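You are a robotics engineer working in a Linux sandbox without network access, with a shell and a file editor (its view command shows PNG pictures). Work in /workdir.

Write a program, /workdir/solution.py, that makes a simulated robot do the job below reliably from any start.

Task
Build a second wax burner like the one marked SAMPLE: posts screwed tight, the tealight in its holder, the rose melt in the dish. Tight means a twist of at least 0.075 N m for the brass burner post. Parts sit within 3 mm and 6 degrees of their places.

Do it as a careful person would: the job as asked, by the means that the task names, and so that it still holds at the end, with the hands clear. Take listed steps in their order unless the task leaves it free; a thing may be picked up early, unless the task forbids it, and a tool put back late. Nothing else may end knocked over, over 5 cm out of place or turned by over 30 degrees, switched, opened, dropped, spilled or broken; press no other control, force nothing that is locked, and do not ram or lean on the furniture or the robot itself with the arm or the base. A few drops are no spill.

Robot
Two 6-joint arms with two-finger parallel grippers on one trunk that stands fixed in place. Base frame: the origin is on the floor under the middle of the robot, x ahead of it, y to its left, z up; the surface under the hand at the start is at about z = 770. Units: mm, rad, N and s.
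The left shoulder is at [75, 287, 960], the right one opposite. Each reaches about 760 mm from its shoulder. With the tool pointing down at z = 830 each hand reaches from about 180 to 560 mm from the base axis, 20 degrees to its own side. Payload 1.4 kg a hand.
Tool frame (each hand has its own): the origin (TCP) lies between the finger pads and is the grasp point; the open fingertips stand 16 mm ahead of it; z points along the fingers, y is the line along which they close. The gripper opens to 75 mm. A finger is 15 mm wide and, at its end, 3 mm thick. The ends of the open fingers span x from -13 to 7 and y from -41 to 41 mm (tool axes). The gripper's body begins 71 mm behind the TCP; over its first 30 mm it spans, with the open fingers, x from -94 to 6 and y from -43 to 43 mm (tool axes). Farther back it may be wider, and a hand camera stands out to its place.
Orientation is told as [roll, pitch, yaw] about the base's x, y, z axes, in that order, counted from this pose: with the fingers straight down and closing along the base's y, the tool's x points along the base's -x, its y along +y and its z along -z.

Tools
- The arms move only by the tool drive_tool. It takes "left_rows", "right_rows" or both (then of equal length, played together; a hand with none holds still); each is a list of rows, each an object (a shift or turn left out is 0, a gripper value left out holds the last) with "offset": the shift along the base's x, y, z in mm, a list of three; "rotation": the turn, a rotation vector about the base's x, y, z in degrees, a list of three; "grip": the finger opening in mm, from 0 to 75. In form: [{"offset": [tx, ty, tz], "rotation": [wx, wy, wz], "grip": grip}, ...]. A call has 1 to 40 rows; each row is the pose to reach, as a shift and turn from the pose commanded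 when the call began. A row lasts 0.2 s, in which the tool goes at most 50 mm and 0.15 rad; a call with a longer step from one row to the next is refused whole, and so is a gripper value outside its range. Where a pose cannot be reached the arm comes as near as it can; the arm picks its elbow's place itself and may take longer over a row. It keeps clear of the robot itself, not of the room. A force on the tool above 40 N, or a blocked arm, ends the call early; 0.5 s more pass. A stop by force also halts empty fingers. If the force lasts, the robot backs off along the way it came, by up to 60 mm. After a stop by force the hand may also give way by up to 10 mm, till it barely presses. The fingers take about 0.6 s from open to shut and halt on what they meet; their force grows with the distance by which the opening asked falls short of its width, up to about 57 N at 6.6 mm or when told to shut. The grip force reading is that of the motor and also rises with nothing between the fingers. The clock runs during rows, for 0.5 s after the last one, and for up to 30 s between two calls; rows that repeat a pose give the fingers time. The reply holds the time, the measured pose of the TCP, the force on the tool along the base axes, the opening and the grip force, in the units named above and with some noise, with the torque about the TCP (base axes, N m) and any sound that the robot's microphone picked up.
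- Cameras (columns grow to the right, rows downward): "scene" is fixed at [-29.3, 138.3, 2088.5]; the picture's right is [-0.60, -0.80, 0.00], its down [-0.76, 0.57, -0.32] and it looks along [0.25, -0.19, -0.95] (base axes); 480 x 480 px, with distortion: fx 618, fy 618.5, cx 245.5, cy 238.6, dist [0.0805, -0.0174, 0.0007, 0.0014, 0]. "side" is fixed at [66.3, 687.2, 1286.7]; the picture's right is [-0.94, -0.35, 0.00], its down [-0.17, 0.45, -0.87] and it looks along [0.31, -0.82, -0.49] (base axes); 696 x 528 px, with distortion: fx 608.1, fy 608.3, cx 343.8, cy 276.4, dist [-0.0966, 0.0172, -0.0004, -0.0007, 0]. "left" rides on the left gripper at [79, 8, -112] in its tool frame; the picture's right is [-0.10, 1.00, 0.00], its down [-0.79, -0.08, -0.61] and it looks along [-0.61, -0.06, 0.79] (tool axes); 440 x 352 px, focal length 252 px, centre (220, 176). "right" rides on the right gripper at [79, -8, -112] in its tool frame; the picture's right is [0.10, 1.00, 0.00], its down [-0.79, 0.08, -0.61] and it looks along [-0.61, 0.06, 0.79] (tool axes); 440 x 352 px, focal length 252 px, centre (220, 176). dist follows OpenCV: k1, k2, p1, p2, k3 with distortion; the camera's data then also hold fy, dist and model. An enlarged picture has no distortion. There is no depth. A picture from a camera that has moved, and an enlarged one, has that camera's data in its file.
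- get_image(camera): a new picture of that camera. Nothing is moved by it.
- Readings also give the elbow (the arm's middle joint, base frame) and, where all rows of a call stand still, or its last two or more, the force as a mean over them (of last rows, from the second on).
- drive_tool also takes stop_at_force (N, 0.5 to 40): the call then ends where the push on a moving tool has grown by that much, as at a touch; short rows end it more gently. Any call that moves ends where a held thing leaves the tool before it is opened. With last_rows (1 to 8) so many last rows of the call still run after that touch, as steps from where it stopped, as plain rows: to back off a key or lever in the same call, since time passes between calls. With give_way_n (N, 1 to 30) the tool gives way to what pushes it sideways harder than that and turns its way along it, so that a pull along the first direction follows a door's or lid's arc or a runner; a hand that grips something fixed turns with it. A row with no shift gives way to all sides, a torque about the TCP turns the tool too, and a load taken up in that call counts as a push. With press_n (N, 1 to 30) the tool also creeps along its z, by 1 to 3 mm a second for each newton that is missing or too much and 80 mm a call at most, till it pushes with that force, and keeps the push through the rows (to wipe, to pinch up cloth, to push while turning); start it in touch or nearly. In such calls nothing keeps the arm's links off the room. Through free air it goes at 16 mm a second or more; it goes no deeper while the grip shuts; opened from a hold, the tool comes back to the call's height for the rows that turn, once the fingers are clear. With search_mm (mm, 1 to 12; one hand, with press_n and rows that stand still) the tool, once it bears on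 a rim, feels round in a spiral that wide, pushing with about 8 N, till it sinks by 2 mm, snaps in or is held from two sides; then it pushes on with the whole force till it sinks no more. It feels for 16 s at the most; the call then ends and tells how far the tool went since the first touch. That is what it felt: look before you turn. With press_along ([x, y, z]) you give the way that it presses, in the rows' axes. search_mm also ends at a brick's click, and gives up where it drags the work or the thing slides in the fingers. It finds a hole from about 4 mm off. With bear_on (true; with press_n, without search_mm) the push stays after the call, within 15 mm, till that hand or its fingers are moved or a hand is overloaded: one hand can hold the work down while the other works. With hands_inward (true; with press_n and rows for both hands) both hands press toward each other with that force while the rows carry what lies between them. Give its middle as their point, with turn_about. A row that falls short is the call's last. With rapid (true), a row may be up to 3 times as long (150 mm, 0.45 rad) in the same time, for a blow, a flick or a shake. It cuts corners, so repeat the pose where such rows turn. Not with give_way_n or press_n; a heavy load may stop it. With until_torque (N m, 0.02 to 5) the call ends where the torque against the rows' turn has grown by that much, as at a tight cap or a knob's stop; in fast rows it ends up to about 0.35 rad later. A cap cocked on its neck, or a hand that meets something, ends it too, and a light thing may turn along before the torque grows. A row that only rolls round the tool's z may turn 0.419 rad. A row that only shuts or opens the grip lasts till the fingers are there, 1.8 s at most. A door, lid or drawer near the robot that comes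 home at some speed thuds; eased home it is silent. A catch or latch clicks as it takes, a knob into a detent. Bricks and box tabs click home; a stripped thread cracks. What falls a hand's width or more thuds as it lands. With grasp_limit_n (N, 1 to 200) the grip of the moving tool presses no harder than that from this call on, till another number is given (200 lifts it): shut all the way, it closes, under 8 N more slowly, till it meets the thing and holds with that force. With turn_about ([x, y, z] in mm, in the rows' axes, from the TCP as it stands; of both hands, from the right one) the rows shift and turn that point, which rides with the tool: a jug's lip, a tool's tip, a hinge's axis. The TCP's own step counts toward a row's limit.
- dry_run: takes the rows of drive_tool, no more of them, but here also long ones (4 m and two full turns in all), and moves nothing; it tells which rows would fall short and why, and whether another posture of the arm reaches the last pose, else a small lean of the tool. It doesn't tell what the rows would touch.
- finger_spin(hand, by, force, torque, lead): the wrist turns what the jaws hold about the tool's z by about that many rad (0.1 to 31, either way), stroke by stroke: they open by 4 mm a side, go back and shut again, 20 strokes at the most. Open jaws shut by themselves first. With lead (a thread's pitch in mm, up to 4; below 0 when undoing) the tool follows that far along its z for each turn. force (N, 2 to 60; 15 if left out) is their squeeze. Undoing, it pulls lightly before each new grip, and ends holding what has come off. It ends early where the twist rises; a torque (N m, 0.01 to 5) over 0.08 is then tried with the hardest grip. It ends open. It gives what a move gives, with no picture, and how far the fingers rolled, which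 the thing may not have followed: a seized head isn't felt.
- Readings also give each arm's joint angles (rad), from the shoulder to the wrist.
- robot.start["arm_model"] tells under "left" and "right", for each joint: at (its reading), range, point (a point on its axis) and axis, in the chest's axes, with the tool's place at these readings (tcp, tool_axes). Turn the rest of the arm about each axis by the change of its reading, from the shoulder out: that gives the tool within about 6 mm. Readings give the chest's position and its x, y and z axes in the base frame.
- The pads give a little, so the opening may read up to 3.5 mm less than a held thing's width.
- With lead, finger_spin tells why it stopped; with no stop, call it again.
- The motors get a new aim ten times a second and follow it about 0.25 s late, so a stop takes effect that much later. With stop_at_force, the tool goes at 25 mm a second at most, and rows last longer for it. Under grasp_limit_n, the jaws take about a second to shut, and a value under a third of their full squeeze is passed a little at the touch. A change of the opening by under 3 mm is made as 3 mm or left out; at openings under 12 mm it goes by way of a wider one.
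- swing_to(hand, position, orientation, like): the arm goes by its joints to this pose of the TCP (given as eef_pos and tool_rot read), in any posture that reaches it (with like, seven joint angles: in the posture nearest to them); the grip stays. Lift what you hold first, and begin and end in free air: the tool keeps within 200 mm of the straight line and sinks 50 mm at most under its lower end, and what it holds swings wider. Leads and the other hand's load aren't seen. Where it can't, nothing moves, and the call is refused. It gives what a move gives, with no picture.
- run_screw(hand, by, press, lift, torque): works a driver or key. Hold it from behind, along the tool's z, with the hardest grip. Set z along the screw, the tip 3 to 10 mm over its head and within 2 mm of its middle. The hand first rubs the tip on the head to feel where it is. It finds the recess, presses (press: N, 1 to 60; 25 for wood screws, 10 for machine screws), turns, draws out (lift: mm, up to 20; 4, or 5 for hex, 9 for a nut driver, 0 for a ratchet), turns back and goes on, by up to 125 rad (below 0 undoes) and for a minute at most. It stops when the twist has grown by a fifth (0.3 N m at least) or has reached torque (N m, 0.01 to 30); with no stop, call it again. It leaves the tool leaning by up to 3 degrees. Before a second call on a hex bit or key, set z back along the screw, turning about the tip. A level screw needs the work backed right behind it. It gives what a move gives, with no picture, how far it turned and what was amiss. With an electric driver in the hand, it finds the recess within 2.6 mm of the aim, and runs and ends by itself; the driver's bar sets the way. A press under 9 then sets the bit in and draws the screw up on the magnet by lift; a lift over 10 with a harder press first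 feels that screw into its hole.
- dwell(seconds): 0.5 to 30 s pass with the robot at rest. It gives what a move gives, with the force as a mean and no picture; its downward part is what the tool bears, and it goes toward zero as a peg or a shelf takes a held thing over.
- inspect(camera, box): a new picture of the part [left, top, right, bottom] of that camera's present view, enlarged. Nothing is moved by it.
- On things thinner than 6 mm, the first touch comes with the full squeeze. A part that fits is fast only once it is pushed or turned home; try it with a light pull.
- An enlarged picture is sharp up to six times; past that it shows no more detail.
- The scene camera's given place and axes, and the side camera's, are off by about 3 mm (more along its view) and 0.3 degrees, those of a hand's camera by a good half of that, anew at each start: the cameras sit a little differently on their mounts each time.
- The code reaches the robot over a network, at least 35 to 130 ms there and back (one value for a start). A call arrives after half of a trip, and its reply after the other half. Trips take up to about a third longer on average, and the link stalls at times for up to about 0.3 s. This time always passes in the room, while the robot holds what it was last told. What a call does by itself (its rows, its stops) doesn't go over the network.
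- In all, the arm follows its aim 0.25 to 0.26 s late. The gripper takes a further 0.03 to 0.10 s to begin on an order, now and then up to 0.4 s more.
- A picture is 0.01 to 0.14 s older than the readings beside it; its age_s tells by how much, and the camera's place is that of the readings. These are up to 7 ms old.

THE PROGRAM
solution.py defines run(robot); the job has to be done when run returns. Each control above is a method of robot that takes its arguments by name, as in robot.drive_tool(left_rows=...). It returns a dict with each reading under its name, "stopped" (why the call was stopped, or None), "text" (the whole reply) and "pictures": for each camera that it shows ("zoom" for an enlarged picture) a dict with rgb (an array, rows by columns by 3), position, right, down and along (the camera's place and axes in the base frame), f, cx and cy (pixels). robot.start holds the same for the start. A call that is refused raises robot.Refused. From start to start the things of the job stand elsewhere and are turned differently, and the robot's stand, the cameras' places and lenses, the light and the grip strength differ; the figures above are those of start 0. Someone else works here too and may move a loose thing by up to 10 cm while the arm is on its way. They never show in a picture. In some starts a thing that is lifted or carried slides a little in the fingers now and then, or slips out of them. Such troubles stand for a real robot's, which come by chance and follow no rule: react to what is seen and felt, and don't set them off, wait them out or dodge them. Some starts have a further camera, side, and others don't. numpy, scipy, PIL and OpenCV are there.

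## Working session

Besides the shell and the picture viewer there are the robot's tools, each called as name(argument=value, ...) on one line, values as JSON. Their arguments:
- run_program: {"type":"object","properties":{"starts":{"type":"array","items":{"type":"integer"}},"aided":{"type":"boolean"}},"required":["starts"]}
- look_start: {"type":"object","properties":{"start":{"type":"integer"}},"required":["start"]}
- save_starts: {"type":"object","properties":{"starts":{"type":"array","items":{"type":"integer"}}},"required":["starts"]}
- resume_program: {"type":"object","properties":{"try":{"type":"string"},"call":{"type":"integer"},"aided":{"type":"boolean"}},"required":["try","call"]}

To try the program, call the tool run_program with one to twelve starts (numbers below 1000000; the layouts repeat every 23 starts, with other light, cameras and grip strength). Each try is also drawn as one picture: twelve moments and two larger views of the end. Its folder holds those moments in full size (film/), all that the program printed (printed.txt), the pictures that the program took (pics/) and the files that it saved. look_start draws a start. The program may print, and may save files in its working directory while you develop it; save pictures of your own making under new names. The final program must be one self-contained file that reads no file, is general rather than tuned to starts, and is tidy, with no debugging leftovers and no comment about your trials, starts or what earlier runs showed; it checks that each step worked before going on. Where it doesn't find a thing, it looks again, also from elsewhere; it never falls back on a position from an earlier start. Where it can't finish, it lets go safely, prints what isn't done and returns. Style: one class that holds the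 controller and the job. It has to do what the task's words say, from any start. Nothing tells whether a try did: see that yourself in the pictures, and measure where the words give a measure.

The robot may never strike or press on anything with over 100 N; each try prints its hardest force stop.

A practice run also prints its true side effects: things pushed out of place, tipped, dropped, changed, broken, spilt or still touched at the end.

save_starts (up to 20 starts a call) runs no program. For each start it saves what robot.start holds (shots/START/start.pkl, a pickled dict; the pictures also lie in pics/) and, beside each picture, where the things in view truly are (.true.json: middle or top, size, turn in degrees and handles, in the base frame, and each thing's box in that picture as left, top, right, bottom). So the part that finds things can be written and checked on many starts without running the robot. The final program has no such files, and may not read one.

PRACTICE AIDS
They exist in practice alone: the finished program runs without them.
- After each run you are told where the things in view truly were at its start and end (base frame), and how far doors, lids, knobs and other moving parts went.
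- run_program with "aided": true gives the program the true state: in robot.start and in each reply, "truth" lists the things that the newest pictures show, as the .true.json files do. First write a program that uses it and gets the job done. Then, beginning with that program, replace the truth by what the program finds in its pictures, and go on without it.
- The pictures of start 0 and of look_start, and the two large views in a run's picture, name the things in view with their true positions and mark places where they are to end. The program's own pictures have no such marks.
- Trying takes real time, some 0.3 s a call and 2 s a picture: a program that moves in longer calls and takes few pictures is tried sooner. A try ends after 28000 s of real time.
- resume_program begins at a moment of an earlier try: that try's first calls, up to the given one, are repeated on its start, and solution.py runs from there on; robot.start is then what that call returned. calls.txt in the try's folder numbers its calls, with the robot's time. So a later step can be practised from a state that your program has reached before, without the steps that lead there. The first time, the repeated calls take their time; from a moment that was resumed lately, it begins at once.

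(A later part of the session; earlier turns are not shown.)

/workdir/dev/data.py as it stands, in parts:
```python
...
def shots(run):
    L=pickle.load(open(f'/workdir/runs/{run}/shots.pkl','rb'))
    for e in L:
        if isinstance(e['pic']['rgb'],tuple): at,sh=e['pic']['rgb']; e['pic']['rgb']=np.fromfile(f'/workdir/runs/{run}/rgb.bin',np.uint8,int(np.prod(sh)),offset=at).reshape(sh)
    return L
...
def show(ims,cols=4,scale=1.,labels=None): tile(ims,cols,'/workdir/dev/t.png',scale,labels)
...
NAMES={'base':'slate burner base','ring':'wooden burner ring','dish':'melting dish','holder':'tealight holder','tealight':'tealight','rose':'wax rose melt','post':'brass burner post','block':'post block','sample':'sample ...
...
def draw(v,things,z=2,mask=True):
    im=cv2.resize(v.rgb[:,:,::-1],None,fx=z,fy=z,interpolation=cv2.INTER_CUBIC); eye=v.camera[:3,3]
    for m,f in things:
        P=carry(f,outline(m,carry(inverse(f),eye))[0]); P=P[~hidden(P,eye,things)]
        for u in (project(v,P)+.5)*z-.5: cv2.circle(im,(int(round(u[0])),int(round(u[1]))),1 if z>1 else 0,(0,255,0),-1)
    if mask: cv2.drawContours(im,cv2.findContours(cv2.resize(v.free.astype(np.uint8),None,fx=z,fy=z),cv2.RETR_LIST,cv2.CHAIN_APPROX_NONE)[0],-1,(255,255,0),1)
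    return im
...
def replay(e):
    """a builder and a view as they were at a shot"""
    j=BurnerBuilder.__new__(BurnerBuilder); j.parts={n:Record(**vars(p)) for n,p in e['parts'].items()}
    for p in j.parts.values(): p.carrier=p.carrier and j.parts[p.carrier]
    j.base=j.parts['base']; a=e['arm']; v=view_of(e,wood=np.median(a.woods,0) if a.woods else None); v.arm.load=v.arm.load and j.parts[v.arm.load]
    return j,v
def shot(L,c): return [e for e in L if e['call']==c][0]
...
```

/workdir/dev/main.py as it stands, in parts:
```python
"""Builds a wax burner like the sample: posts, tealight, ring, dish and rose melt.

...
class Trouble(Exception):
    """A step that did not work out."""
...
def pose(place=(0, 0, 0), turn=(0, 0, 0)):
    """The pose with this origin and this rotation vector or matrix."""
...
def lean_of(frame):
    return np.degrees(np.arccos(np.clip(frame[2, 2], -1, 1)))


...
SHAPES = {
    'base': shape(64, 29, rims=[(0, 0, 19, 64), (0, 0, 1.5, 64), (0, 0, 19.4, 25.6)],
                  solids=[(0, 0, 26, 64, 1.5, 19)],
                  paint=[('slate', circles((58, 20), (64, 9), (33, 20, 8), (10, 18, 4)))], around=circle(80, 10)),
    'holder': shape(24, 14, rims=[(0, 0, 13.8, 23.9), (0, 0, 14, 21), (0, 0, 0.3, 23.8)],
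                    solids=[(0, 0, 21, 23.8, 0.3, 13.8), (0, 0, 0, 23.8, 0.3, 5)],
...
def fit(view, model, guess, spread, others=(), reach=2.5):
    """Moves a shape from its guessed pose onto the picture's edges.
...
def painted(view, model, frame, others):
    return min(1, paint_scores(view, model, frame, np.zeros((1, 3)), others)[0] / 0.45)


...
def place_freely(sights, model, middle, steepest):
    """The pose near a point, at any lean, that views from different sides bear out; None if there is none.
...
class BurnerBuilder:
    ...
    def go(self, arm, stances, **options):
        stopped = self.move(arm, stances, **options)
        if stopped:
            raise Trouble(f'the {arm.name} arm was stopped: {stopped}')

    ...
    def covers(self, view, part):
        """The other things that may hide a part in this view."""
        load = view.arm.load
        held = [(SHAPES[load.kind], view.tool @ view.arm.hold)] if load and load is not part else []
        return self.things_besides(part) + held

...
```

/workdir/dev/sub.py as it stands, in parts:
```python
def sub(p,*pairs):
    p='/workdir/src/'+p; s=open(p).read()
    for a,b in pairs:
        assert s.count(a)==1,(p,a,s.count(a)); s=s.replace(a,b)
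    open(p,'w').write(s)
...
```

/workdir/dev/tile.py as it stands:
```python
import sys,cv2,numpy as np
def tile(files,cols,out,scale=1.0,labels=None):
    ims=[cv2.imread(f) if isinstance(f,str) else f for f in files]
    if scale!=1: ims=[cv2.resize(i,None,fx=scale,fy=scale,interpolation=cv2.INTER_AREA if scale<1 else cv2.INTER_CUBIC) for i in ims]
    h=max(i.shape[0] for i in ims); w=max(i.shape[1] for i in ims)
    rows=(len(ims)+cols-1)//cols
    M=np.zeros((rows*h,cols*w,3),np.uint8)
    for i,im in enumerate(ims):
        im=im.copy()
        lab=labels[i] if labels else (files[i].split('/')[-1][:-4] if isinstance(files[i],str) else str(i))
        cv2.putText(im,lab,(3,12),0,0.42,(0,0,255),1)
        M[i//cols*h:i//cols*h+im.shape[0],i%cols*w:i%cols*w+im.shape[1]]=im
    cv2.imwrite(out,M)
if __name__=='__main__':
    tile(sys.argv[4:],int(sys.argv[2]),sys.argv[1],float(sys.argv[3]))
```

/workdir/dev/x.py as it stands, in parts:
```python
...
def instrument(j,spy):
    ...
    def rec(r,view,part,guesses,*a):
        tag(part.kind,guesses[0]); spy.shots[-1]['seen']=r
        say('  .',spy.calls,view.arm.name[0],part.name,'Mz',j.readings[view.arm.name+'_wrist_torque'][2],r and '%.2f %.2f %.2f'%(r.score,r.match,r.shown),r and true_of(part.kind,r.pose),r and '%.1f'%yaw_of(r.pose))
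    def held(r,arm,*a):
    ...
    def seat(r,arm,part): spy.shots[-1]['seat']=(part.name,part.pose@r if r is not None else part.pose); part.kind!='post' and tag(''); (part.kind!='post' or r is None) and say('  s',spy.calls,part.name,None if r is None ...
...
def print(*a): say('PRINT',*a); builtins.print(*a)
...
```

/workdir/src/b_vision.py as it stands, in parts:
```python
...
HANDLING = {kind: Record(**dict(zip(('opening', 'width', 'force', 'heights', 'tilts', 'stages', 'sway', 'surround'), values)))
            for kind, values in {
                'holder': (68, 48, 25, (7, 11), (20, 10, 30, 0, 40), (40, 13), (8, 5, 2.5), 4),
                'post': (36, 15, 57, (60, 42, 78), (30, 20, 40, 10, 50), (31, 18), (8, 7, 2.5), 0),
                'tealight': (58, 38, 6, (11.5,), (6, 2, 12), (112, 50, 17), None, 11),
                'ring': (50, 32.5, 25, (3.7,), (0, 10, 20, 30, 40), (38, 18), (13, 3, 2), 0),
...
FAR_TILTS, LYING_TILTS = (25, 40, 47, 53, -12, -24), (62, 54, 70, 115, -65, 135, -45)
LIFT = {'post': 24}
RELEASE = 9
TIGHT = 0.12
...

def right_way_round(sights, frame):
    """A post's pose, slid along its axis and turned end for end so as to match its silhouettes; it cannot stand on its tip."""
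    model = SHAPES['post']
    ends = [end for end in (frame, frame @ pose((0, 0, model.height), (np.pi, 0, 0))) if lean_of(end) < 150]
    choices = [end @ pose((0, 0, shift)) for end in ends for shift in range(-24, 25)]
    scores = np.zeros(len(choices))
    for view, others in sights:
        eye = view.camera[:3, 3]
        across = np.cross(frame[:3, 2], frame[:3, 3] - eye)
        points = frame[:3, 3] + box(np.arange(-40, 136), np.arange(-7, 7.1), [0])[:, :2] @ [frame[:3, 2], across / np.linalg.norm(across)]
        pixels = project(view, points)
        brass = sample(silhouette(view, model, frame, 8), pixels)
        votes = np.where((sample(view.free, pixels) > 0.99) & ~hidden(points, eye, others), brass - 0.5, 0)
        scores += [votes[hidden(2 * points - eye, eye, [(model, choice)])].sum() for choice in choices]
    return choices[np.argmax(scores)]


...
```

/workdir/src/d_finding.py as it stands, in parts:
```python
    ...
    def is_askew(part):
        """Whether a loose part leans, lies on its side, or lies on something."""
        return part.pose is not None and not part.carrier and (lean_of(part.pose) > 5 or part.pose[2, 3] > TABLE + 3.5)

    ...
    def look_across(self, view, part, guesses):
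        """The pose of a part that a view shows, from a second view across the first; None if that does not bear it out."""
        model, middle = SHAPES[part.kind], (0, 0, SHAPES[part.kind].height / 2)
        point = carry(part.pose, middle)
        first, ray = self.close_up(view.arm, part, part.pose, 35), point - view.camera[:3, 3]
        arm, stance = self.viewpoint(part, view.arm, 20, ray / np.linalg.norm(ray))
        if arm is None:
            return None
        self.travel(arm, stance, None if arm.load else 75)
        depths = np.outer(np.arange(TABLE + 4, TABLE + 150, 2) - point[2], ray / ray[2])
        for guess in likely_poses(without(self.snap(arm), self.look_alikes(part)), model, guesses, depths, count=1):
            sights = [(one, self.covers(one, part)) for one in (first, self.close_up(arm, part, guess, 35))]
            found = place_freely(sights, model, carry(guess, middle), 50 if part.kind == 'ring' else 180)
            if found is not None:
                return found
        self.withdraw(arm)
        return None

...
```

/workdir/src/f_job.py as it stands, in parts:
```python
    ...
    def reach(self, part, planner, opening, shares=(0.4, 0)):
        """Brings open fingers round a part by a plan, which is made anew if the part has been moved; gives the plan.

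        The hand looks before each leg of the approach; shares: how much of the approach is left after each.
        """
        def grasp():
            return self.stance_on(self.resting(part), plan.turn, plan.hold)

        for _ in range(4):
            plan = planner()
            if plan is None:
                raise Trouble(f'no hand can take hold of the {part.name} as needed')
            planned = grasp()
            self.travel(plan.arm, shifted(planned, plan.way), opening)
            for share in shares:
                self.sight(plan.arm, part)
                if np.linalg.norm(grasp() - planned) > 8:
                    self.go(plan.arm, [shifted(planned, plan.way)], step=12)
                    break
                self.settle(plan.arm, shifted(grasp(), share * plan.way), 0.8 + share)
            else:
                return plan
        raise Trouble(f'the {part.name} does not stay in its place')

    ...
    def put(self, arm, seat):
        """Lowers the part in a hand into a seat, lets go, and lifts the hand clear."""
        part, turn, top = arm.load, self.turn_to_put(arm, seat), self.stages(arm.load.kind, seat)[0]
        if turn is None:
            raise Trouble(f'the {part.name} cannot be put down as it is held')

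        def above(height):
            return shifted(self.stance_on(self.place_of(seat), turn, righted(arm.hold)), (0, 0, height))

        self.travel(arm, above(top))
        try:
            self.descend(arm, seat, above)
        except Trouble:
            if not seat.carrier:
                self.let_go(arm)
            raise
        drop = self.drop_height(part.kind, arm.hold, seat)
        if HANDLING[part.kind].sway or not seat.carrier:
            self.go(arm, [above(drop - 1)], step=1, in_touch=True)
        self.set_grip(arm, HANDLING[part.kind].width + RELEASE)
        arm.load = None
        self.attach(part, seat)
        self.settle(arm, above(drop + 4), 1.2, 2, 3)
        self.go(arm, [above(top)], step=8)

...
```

View /workdir/dev/t.png

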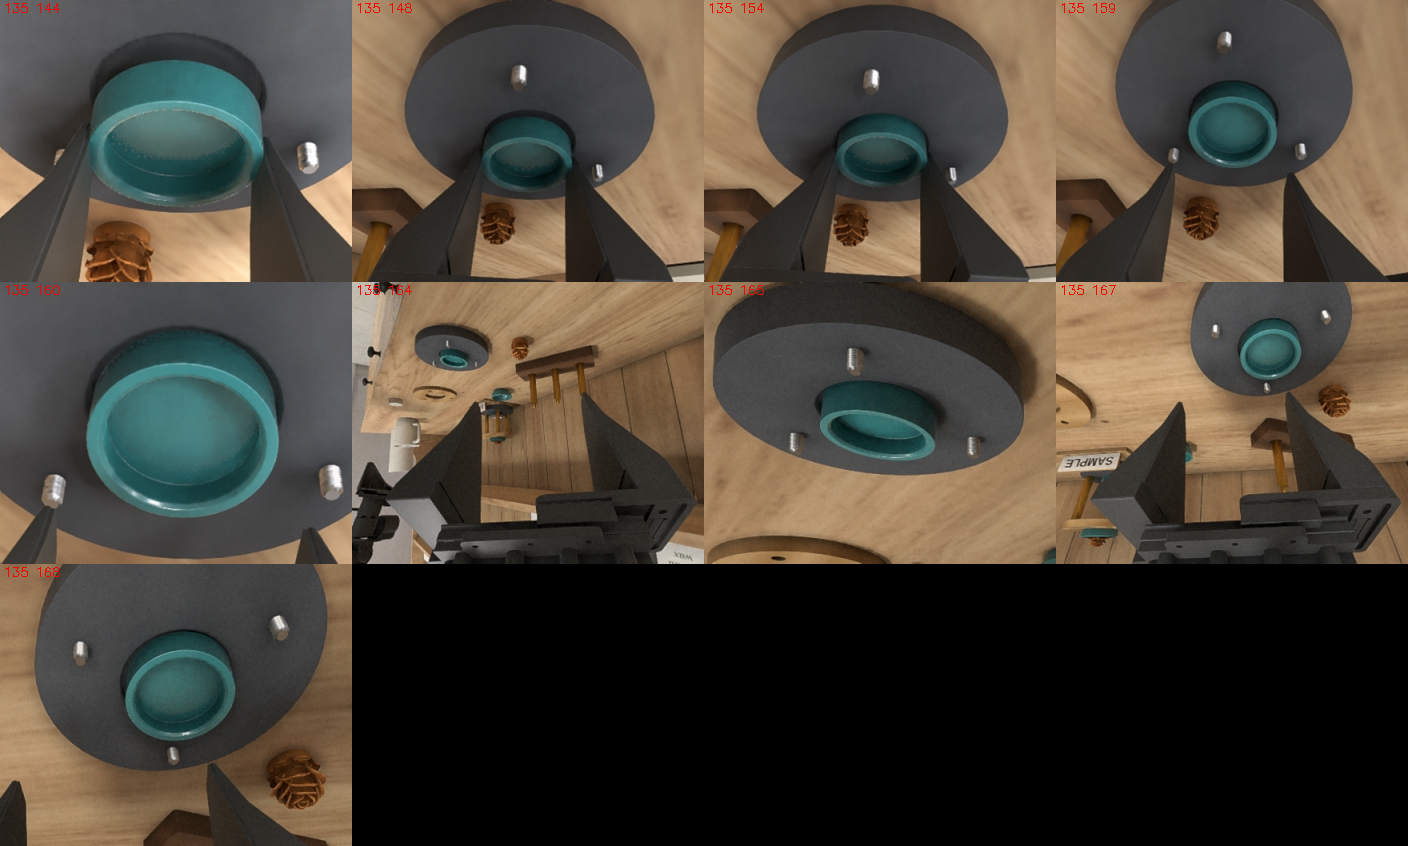

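```bash
cd /workdir/dev; cat > /tmp/h.py <<'E'
from data import *
import main
def test(run,c1,c2,kind):
    L=shots(run); e1,e2=shot(L,c1),shot(L,c2); j,v1=replay(e1); j,v2=replay(e2); p=j.parts[kind]; m=SHAPES[kind]
    T=[t for t in e2['truth'] if t['name']==NAMES[kind]][0]; mid=np.array(T['centre'])
    sights=[(v,j.covers(v,p)) for v in (v1,v2)]
    f=place_freely(sights,m,mid,180)
    def refined(frame):
        for view, others in sights * 3: frame = fit(view, m, frame, (3, 3, 3, 5, 5, 0.01), others, 3).pose
        return frame
    def score(frame): return np.mean([fit(view, m, frame, (0.4, 0.4, 0.4, 0.5, 0.5, 0.01), others, 1).match* painted(view, m, frame, others) for view, others in sights])
    g=refined(f@pose((0,0,m.height),(np.pi,0,0)))
    print(run,kind,'true tilt',T['tilt'],'found lean %.0f score %.2f; flipped lean %.0f score %.2f'%(lean_of(f),score(f),lean_of(g),score(g)))
test('051_start1135',165,168,'holder'); test('050_start1114',184,187,'holder'); test('050_start1112',726,729,'tealight'); test('050_start1112',811,814,'dish'); test('050_start1113',750,755,'tealight')
E
PYTHONPATH=.:$PYTHONPATH python3 /tmp/h.py; cd ..; grep -h -A3 'spot_fallen' runs/0[345]*/log.txt | grep 'fallen [0-9]* (' | sed 's/array//g' | wc -l; dev/lg runs/051_start1141 | sed 's/array//g' | grep -A28 '^856 !!!' | grep -v '^ ~' | cut -c1-150
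```

```text
051_start1135 holder true tilt 5 found lean 174 score 0.77; flipped lean 10 score 0.31
050_start1114 holder true tilt 5 found lean 176 score 0.62; flipped lean 4 score 0.71
050_start1112 tealight true tilt 0 found lean 0 score 0.55; flipped lean 180 score 0.84
050_start1112 dish true tilt 0 found lean 0 score 0.60; flipped lean 169 score 0.26
050_start1113 tealight true tilt 0 found lean 0 score 0.70; flipped lean 180 score 0.58
22
856 !!! go Trouble(the right arm was stopped: stopped in row 3 (right hand): the held thing left the tool; the commanded pose is now the measured one)
856 1727s let_go right
857 1728s search 
 . 863 l ring Mz -0.01 0.85 0.85 1.00 [-3.5 0.2 -0.6] -20.2
 . 867 r ring Mz 0.0 0.85 0.85 1.00 [-0.5 0.2 -0.6] -20.0
867 1751s install ring
867 1751s pick ring seat:base
 . 870 r ring Mz -0.02 0.83 0.83 0.91 [-0.1 -0.7 -1. ] -20.1
 . 872 r ring Mz 0.0 0.81 0.81 0.81 [-0.2 -0.9 -1.3] -20.0
 plan right [ 430. -383. 787. -10. 10. 0.] [ 0. 0. 48.] 30 
 clasp 874 ring 32.6
 h 878 ring [-0.3 43.3 17.3] ax [-0.17 0. -0.98] m0.71 lean 0.3 [ 0.3 0.4 -0.9] open 32.6
878 1767s put right seat:base
 . 881 r base Mz 0.03 0.77 0.80 0.38 [0.9 0.9 0.7] -10.9
 h 882 ring [-0.3 43.4 17.3] ax [-0.17 0. -0.99] m0.74 lean 0.2 [ 0.3 0.8 -0.5] open 32.6
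 . 889 r base Mz -0.03 0.57 0.79 0.29 [1.2 0.2 0.7] -11.0
 h 890 ring [-0.3 43.4 17.3] ax [-0.17 0. -0.98] m0.74 lean 0.2 [ 0.8 -0.6 -0.1] open 32.6
 . 896 r base Mz -0.02 0.47 0.76 0.25 [1.7 0.2 1. ] -11.2
 press 896 miss [-0.2 0.5] off [-0.1 0.5 -0. ] m0.74 true [ 0. 0. 881.]
 lower 896 True [-0.1 0.3 -0.6] drop 0.8 [0.8, 0.5, -0.5]
 . 902 r base Mz -0.03 0.75 0.75 0.79 [1.3 0.3 1.2] -11.2
```

```bash
cd /workdir/dev; cat > /tmp/e.py <<'E'
from sub import *
sub('d_finding.py',("50 if part.kind == 'ring' else 180)","STEEPEST.get(part.kind, 180))"))
sub('b_vision.py',("LIFT = {'post': 24}\n","""# How far over a fallen part is looked for, where its two faces look much alike.
STEEPEST = {'ring': 50, 'holder': 100, 'tealight': 100}
LIFT = {'post': 24}
"""))
sub('f_job.py',
("""        if HANDLING[part.kind].sway or not seat.carrier:
            self.go(arm, [above(drop - 1)]""","""        if not seat.carrier:
            self.go(arm, [above(drop - 1)]"""),
("""            if plan is None:
                raise Trouble(f'no hand can""","""            if plan is None:
                self.lost += [part] * self.is_askew(part)
                raise Trouble(f'no hand can"""))
E
PYTHONPATH=. python3 /tmp/e.py; ./mk; sed -i 's/mid,180)/mid,STEEPEST.get(kind,180))/' /tmp/h.py; PYTHONPATH=.:$PYTHONPATH python3 /tmp/h.py; cd ..; for r in runs/051_*; do dev/lg $r | grep -E '^ (press|lower)' | awk '{printf "%s ", ($1=="press"? "p":$3 "/" $(NF-3))}'; echo; done
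```

```text
2076 solution.py
p True/1.6 True/2.2 p True/0.0 p True/0.0 True/0.0 
p True/0.0 True/3.2 p True/0.0 p True/0.3 True/0.0 
p True/0.9 True/0.0 p True/1.3 p True/0.8 True/0.0 
p p True/2.0 
True/0.0 True/0.0 p True/0.0 True/0.1 p True/0.8 p True/0.0 True/0.0 
True/0.0 p True/0.0 True/3.7 p True/0.5 p True/0.0 True/0.0 
p True/1.4 True/2.7 p True/0.0 p True/0.0 True/0.0 
True/0.0 p True/2.4 True/2.8 p True/1.0 p True/0.0 True/0.0 
True/0.0 p p True/0.7 True/4.1 p True/0.0 p True/0.4 True/0.0 
True/0.0 True/0.0 p True/0.7 True/1.6 p True/0.2 p True/0.2 True/0.0 
True/0.0 p p p p True/0.4 True/3.3 p True/0.0 p True/0.0 True/0.0 
True/0.0 p p p True/2.1 True/0.0 True/2.1 p True/0.0 p True/0.0 True/0.0 Traceback (most recent call last):
  File "/tmp/h.py", line 14, in <module>
    test('051_start1135',165,168,'holder'); test('050_start1114',184,187,'holder'); test('050_start1112',726,729,'tealight'); test('050_start1112',811,814,'dish'); test('050_start1113',750,755,'tealight')
    ~~~~^^^^^^^^^^^^^^^^^^^^^^^^^^^^^^^^^^
  File "/tmp/h.py", line 12, in test
    g=refined(f@pose((0,0,m.height),(np.pi,0,0)))
              ~^~~~~~~~~~~~~~~~~~~~~~~~~~~~~~~~~
ValueError: matmul: Input operand 0 does not have enough dimensions (has 0, gufunc core with signature (n?,k),(k,m?)->(n?,m?) requires 1)
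```

```bash
cd /workdir/dev; cat > /tmp/h.py <<'E'
from data import *
L=shots('051_start1135'); e1,e2=shot(L,165),shot(L,168); j,v1=replay(e1); j,v2=replay(e2); p=j.parts['holder']; m=SHAPES['holder']
sights=[(v,j.covers(v,p)) for v in (v1,v2)]
f=place_freely(sights,m,np.array([354,79,795.]),180); g=f@pose((0,0,m.height),(np.pi,0,0)); ims=[]
for fr in (f,g):
  for v,o in sights:
    s=fit(v,m,fr,(0.4,0.4,0.4,0.5,0.5,0.01),o,1); print('%.2f %.2f'%(s.match,painted(v,m,fr,o)),fr[:3,3],fr[:3,2])
for i in range(3):
  for v,o in sights: s=fit(v,m,g,(3,3,3,5,5,0.01),o,3); g=s.pose; print('%.2f'%s.match,g[:3,3],g[:3,2])
for v,o in sights: ims+=[draw(v,[(m,f)],1),draw(v,[(m,g)],1)]
show([cv2.resize(i,(440,352)) for i in ims],2)
E
PYTHONPATH=.:$PYTHONPATH python3 /tmp/h.py
```

```text
0.81 0.70 [353.78  77.45 803.35] [ 0.06  0.08 -0.99]
0.97 1.00 [353.78  77.45 803.35] [ 0.06  0.08 -0.99]
0.75 0.64 [354.62  78.58 789.42] [-0.06 -0.08  0.99]
0.85 1.00 [354.62  78.58 789.42] [-0.06 -0.08  0.99]
0.77 [353.72  78.23 788.83] [-0.06 -0.08  1.  ]
0.57 [353.36  78.68 788.22] [ 0.02 -0.08  1.  ]
0.52 [353.57  76.79 787.09] [-0.02 -0.1   0.99]
0.43 [353.28  78.32 787.82] [-0.04 -0.17  0.98]
0.50 [353.93  76.92 786.88] [-0.03 -0.11  0.99]
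0.43 [353.39  78.37 787.7 ] [-0.04 -0.18  0.98]
```

View /workdir/dev/t.png

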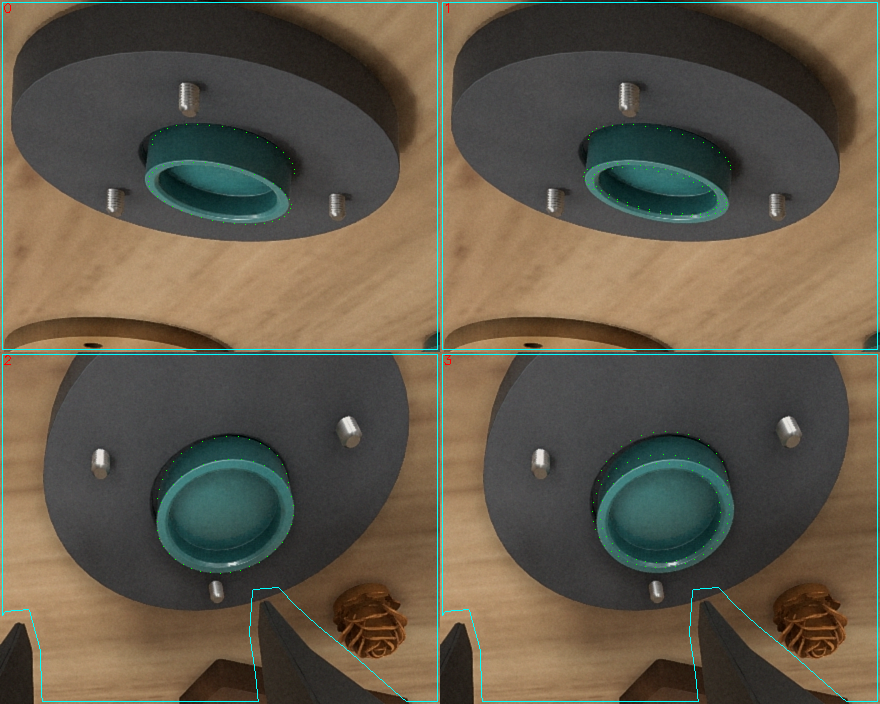

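```bash
cd /workdir/dev; cat > /tmp/e.py <<'E'
from sub import *
sub('d_finding.py',("""STEEPEST.get(part.kind, 180))
            if found is not None:
                return found
""","""50 if part.kind == 'ring' else 180)
            if found is not None:
                reversible = part.kind in ('holder', 'tealight')
                return end_for_end(model, found) if reversible and lean_of(found) > 120 else found
"""))
sub('b_vision.py',("""# How far over a fallen part is looked for, where its two faces look much alike.
STEEPEST = {'ring': 50, 'holder': 100, 'tealight': 100}
""",""),
("""def right_way_round(""","""def end_for_end(model, frame):
    return frame @ pose((0, 0, model.height), (np.pi, 0, 0))


def right_way_round("""),
("(frame, frame @ pose((0, 0, model.height), (np.pi, 0, 0)))","(frame, end_for_end(model, frame))"))
E
PYTHONPATH=. python3 /tmp/e.py; ./mk; cat drops_body.py; cat mkx; cd ..; dev/lg runs/051_start1147 | sed 's/array//g' | grep -B7 -A3 '^183 !!!' | cut -c1-150; dev/lg runs/051_start1147 | grep -E '^ press' | head -5;  dev/lg runs/051_start1149 | grep -E '^ press' | head -5
```

```text
2079 solution.py
DROPS={1058:('post',0),1059:('post',1),1014:('post',2),1016:('post',0),1017:('post',2),1021:('post',1),1003:('tealight',3),1029:('ring',3),1023:('holder',0),1033:('post',2)}
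def run(robot):
    spy=Spy(robot); j=spy.job=BurnerBuilder(spy); instrument(j,spy)
    rng=np.random.default_rng(START); todo=[DROPS[START]] if START in DROPS else []; drive=j.drive; follow=j.follow; armed=[0]
    def follow_(arm,goal):
        armed[0]=arm.load and (arm.load.kind,sum(p.done for p in j.parts.values())) in todo
        try: return follow(arm,goal)
        finally: armed[0]=0
    def drive_(arm,rows,**o):
        if not armed[0] or len(rows)<6: return drive(arm,rows,**o)
        k=int(rng.integers(2,min(14,len(rows)-3))); rows=rows[:k+3]; kind=arm.load.kind; todo.pop(); armed[0]=0
        rows[k]['grip']=min(75,HANDLING[kind].width+12); drive(arm,rows); drive(arm,[{'grip':0}]); say('DROP',kind,'row',k,(j.tool(arm)@arm.hold)[:3,3].round())
        return 'the held thing left the tool'
    j.follow,j.drive=follow_,drive_
    try: j.build(); say('END',j.readings['clock'])
    except Exception: say(traceback.format_exc())
    spy.save()
#!/bin/bash
cd /workdir/dev; cat job.py $1_body.py > x.py; ./mk x
 . 177 r base Mz 0.08 0.74 0.74 0.87 [-2.5 -1.4 1. ] -44.9
 cal True [ 0.4 -0.1 0.3 0.3 -0.3 -2.6 1.9 -2.9 -2.3 0. -0.7] [-0.3 -0.2 0.9 2.4 2.1 -1.5 13.8 -4.6 -3. -0.3 -0.6]
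177 302s install holder
177 302s pick holder seat:base
 . 181 l holder Mz 0.03 None None None
 . 182 l holder Mz 0.03 0.60 0.60 0.79 [-1.7 -0.3 -0.2] 0.0
 . 183 l holder Mz 0.03 None None None
183 !!! reach Trouble(the holder is not where it was)
183 317s search 
 . 188 l holder Mz 0.02 0.79 0.79 1.00 [ 0.8 -0.3 0.2] 0.0
 . 190 l holder Mz 0.05 0.81 0.81 1.00 [-1.2 -0.4 0.1] 0.0
 press 221 miss [4.7 5. ] off [1.8 1.1 4.1] m0.81 true [ 2. 2. 797.]
 press 227 miss [3.3 5.9] off [0.4 2. 4.1] m0.78 true [ 1. 3. 797.]
 press 233 miss [3.5 4. ] off [0.7 0.4 3.9] m0.79 true [ 1. 2. 797.]
 press 238 miss [-0.1 0.1] off [-0.3 -0.2 0.3] m0.72 true [ 0. 1. 793.]
 press 787 miss [-0.1 -0.4] off [-0.1 -0.1 -0.4] m0.76 true [ 0. 1. 881.]
 press 193 miss [3.1 5.4] off [1. 2.5 3. ] m0.67 true [ 1. 4. 797.]
 press 199 miss [2.4 3.6] off [0.5 0.9 2.8] m0.60 true [ 1. 2. 796.]
 press 205 miss [-0.1 -0.2] off [ 0.2 0.2 -0.4] m0.58 true [ 0. 1. 794.]
 press 774 miss [ 0.3 -0.1] off [ 0. -0.3 0.4] m0.64 true [ 0. -1. 881.]
 press 813 miss [1.1 0.1] off [1.1 0.2 0.1] m0.76 true [ 1. 0. 887.]
```

```bash
cd /workdir; ls; ls runs | tail -5; dev/mk job; wc -l solution.py; python3 -m py_compile solution.py && echo ok
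```

```text
__pycache__
dev
pics
runs
shots
solution.py
src
start0
051_start1144
051_start1145
051_start1146
051_start1147
051_start1149
2181 solution.py
2181 solution.py
ok
```

```bash
cd /workdir; cat dev/mk; cat dev/job.py; grep -n truth src/*.py | head
```

```text
#!/bin/bash
# mk [hook]: builds solution.py from src, with an optional development hook appended
cd /workdir; cat src/[a-z]_*.py > dev/main.py
if [ -n "$1" ]; then cat dev/main.py dev/hook.py $([ "$1" != hook ] && echo dev/$1.py) > solution.py; else cp dev/main.py solution.py; fi
python3 -m py_compile solution.py && wc -l solution.py
NAMES={'base':'slate burner base','ring':'wooden burner ring','dish':'melting dish','holder':'tealight holder','tealight':'tealight','rose':'wax rose melt','post':'brass burner post','block':'post block','sample':'sample wax burner'}
def brief(a):
    if isinstance(a,Record): return getattr(a,'name',None) or ('seat:'+(a.carrier.name if a.carrier else str(a.local[:2,3])) if hasattr(a,'local') else '')
    return a if isinstance(a,str) else ''
def instrument(j,spy):
    SPY.append(spy)
    def true_of(kind,P):
        T=[t for t in spy.truth or [] if t['name']==NAMES[kind]]
        if not T: return None
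        t=min(T,key=lambda t:np.linalg.norm(P[:2,3]-t['centre'][:2])); m=carry(P,(0,0,SHAPES[kind].height/2))
        return (m-t['centre']).round(1)
    def wrap_(name,after=None,quiet=False):
        f=getattr(j,name)
        def g(*a,**k):
            if not quiet: say(spy.calls,'%.0fs'%j.readings['clock'],name,*[brief(x) for x in a])
            try: r=f(*a,**k)
            except Exception as e:
                if not getattr(e,'said',0): say(spy.calls,'!!!',name,repr(e)[:260] if isinstance(e,(Trouble,j.robot.Refused)) else traceback.format_exc()); e.said=1
                raise
            if after: after(r,*a)
            return r
        setattr(j,name,g)
    def tag(t,guess=None):
        spy.shots[-1]['tag']=t; spy.shots[-1]['guess']=guess
    def rec(r,view,part,guesses,*a):
        tag(part.kind,guesses[0]); spy.shots[-1]['seen']=r
        say('  .',spy.calls,view.arm.name[0],part.name,'Mz',j.readings[view.arm.name+'_wrist_torque'][2],r and '%.2f %.2f %.2f'%(r.score,r.match,r.shown),r and true_of(part.kind,r.pose),r and '%.1f'%yaw_of(r.pose))
    def held(r,arm,*a):
        tag('held '+arm.load.kind,arm.hold); H=arm.hold; P=j.tool(arm)@H
        say('  h',spy.calls,arm.load.name,H[:3,3].round(1),'ax',H[:3,2].round(3),'m%.2f'%max(f.match for f in FITS[spy.calls]),'lean %.1f'%lean_of(P),true_of(arm.load.kind,P),'open',j.readings[arm.name+'_opening'])
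    def seat(r,arm,part): spy.shots[-1]['seat']=(part.name,part.pose@r if r is not None else part.pose); part.kind!='post' and tag(''); (part.kind!='post' or r is None) and say('  s',spy.calls,part.name,None if r is None else (r[:3,3].round(1),'%.1f'%lean_of(r)),true_of(part.kind,part.pose@r) if r is not None else '')
    def reached(r,part,*a): say('  plan',r.arm.name,j.stance(r.arm).round(0),r.way.round(0),'%.0f'%r.merit,getattr(r,'stroke',''))
    def settled(r,arm,goal,*a): say('  ~',spy.calls,'z%.0f'%goal[2],r.round(1),j.readings[arm.name+'_force'])
    def errs(r,*a): say('  cal',r,*[(x.errors/np.r_[[np.radians(1)]*6,1,1,1,[np.radians(1)]*2]).round(1) for x in j.arms])
    for n in ('learn_arms','draw_base_forward','install','mount_post','screw','pick','put','nudge','set_aside','let_go','search','spot_fallen'):
        if hasattr(j,n): wrap_(n,(lambda r,v,p:say('  fallen',spy.calls,p.pose is not None and (p.pose[:3,3].round(1),p.pose[:3,2].round(2),true_of(p.kind,p.pose)))) if n=='spot_fallen' else None)
    for n in ('persist','go','travel','take_stock'): wrap_(n,None,True)
    wrap_('calibrate',errs); wrap_('recognise',rec,True); wrap_('measure_hold',held,True); wrap_('measure_seat',seat,True); wrap_('reach',reached,True); wrap_('settle',settled,True)
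    def stud(r,arm,st,reach):
        v,top,ok=r; f=fit_(v,SHAPES['post'],v.tool@arm.hold,(1,1,3,1,2,.01),reach=3); foot=f.pose[:3,3]; ray=(foot-v.camera[:3,3])/(foot[2]-v.camera[2,3]); miss=foot-top-ray*(foot-top)[2]; sunk=miss[:2]@ray[:2]/(ray[:2]@ray[:2])
        spy.shots[-1]['things']=[('post',f.pose),('stud',pose(top-[0,0,STUD_TOP]))]; T=[t for t in spy.truth or [] if t['name']==NAMES['post']]
        say('  stud',spy.calls,'%.2f'%FIT[0].match,*([] if reach else ['sunk %.1f aside %.1f r %.1f'%(sunk,np.linalg.norm((miss-sunk*ray)[:2]),(foot-top)[2]),T and min(T,key=lambda t:np.linalg.norm(top[:2]-t['centre'][:2]))['centre'][2]-842]))
    wrap_('find_stud',stud,True)
    wrap_('move',lambda r,arm,*a:r and say('  STOP',spy.calls,r[:110],j.readings[arm.name+'_wrist_torque'],j.readings[arm.name+'_force']),True)
    for n in('lower','press_in'): wrap_(n,lambda r,arm,st,above:say('  lower',spy.calls,r,(j.stance(arm)-above(0))[:3].round(1),'drop %.1f'%j.drop_height(arm.load.kind,arm.hold,st),j.readings[arm.name+'_force']),True)
    wrap_('measure_thread',lambda r,*a:say('  left %.1f'%r),True)
    wrap_('sits',lambda r,p,*a:say('  sits',p.name,r),True)
    wrap_('clasp',lambda r,arm,kind:say('  clasp',spy.calls,kind,arm.opening),True)
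FIT=[None]; fit_=fit
FITS={}; SPY=[]
sighted_miss_=sighted_miss
def sighted_miss(eye,p,g):
    r=sighted_miss_(eye,p,g)
    if FIT[0] is not None and SPY[0].job.busy.load and SPY[0].job.busy.load.kind!='post':
        k=SPY[0].job.busy.load.kind; T=[t['centre'] for t in SPY[0].truth or [] if t['name']==NAMES[k]]; B=[t['centre'] for t in SPY[0].truth or [] if t['name']==NAMES['base']]
        say('  press',SPY[0].calls,'miss',r[0][:2].round(1),'off',(p-g).round(1),'m%.2f'%FIT[0].match,'true',T and B and np.array(T[0])-[*B[0][:2],0])
    return r
def print(*a): say('PRINT',*a); builtins.print(*a)
def fit(*a,**k): FIT[0]=fit_(*a,**k); FITS.setdefault(SPY[0].calls,[]).append(FIT[0]); return FIT[0]
def run(robot):
    spy=Spy(robot); j=spy.job=BurnerBuilder(spy); instrument(j,spy)
    try: j.build(); say('END',j.readings['clock'])
    except Exception: say(traceback.format_exc())
    spy.save()
def resumed(robot,run_,call):
    spy=Spy(robot); L=pickle.load(open(f'/workdir/runs/{run_}/shots.pkl','rb')); e=[e for e in L if e['call']<=call][-1]
    if 'left' not in robot.start['pictures']: robot.start['pictures']={n:robot.get_image(camera=n)['pictures'][n] for n in SIDES}
    j=spy.job=BurnerBuilder(spy); j.parts={n:Record(**vars(p)) for n,p in e['parts'].items()}
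    for p in j.parts.values(): p.carrier=p.carrier and j.parts[p.carrier]
    j.base=j.parts['base']; j.work=j.base.pose
    for a in j.arms:
        old=[x['arm'] for x in L if x['call']<=call and x['arm'].name==a.name][-1]
        for k in('errors','hold','woods','mount','eye'): setattr(a,k,getattr(old,k))
        a.load=old.load and j.parts[old.load]; a.opening=j.readings[a.name+'_opening']
    j.lay_out(); instrument(j,spy); return j,spy
```

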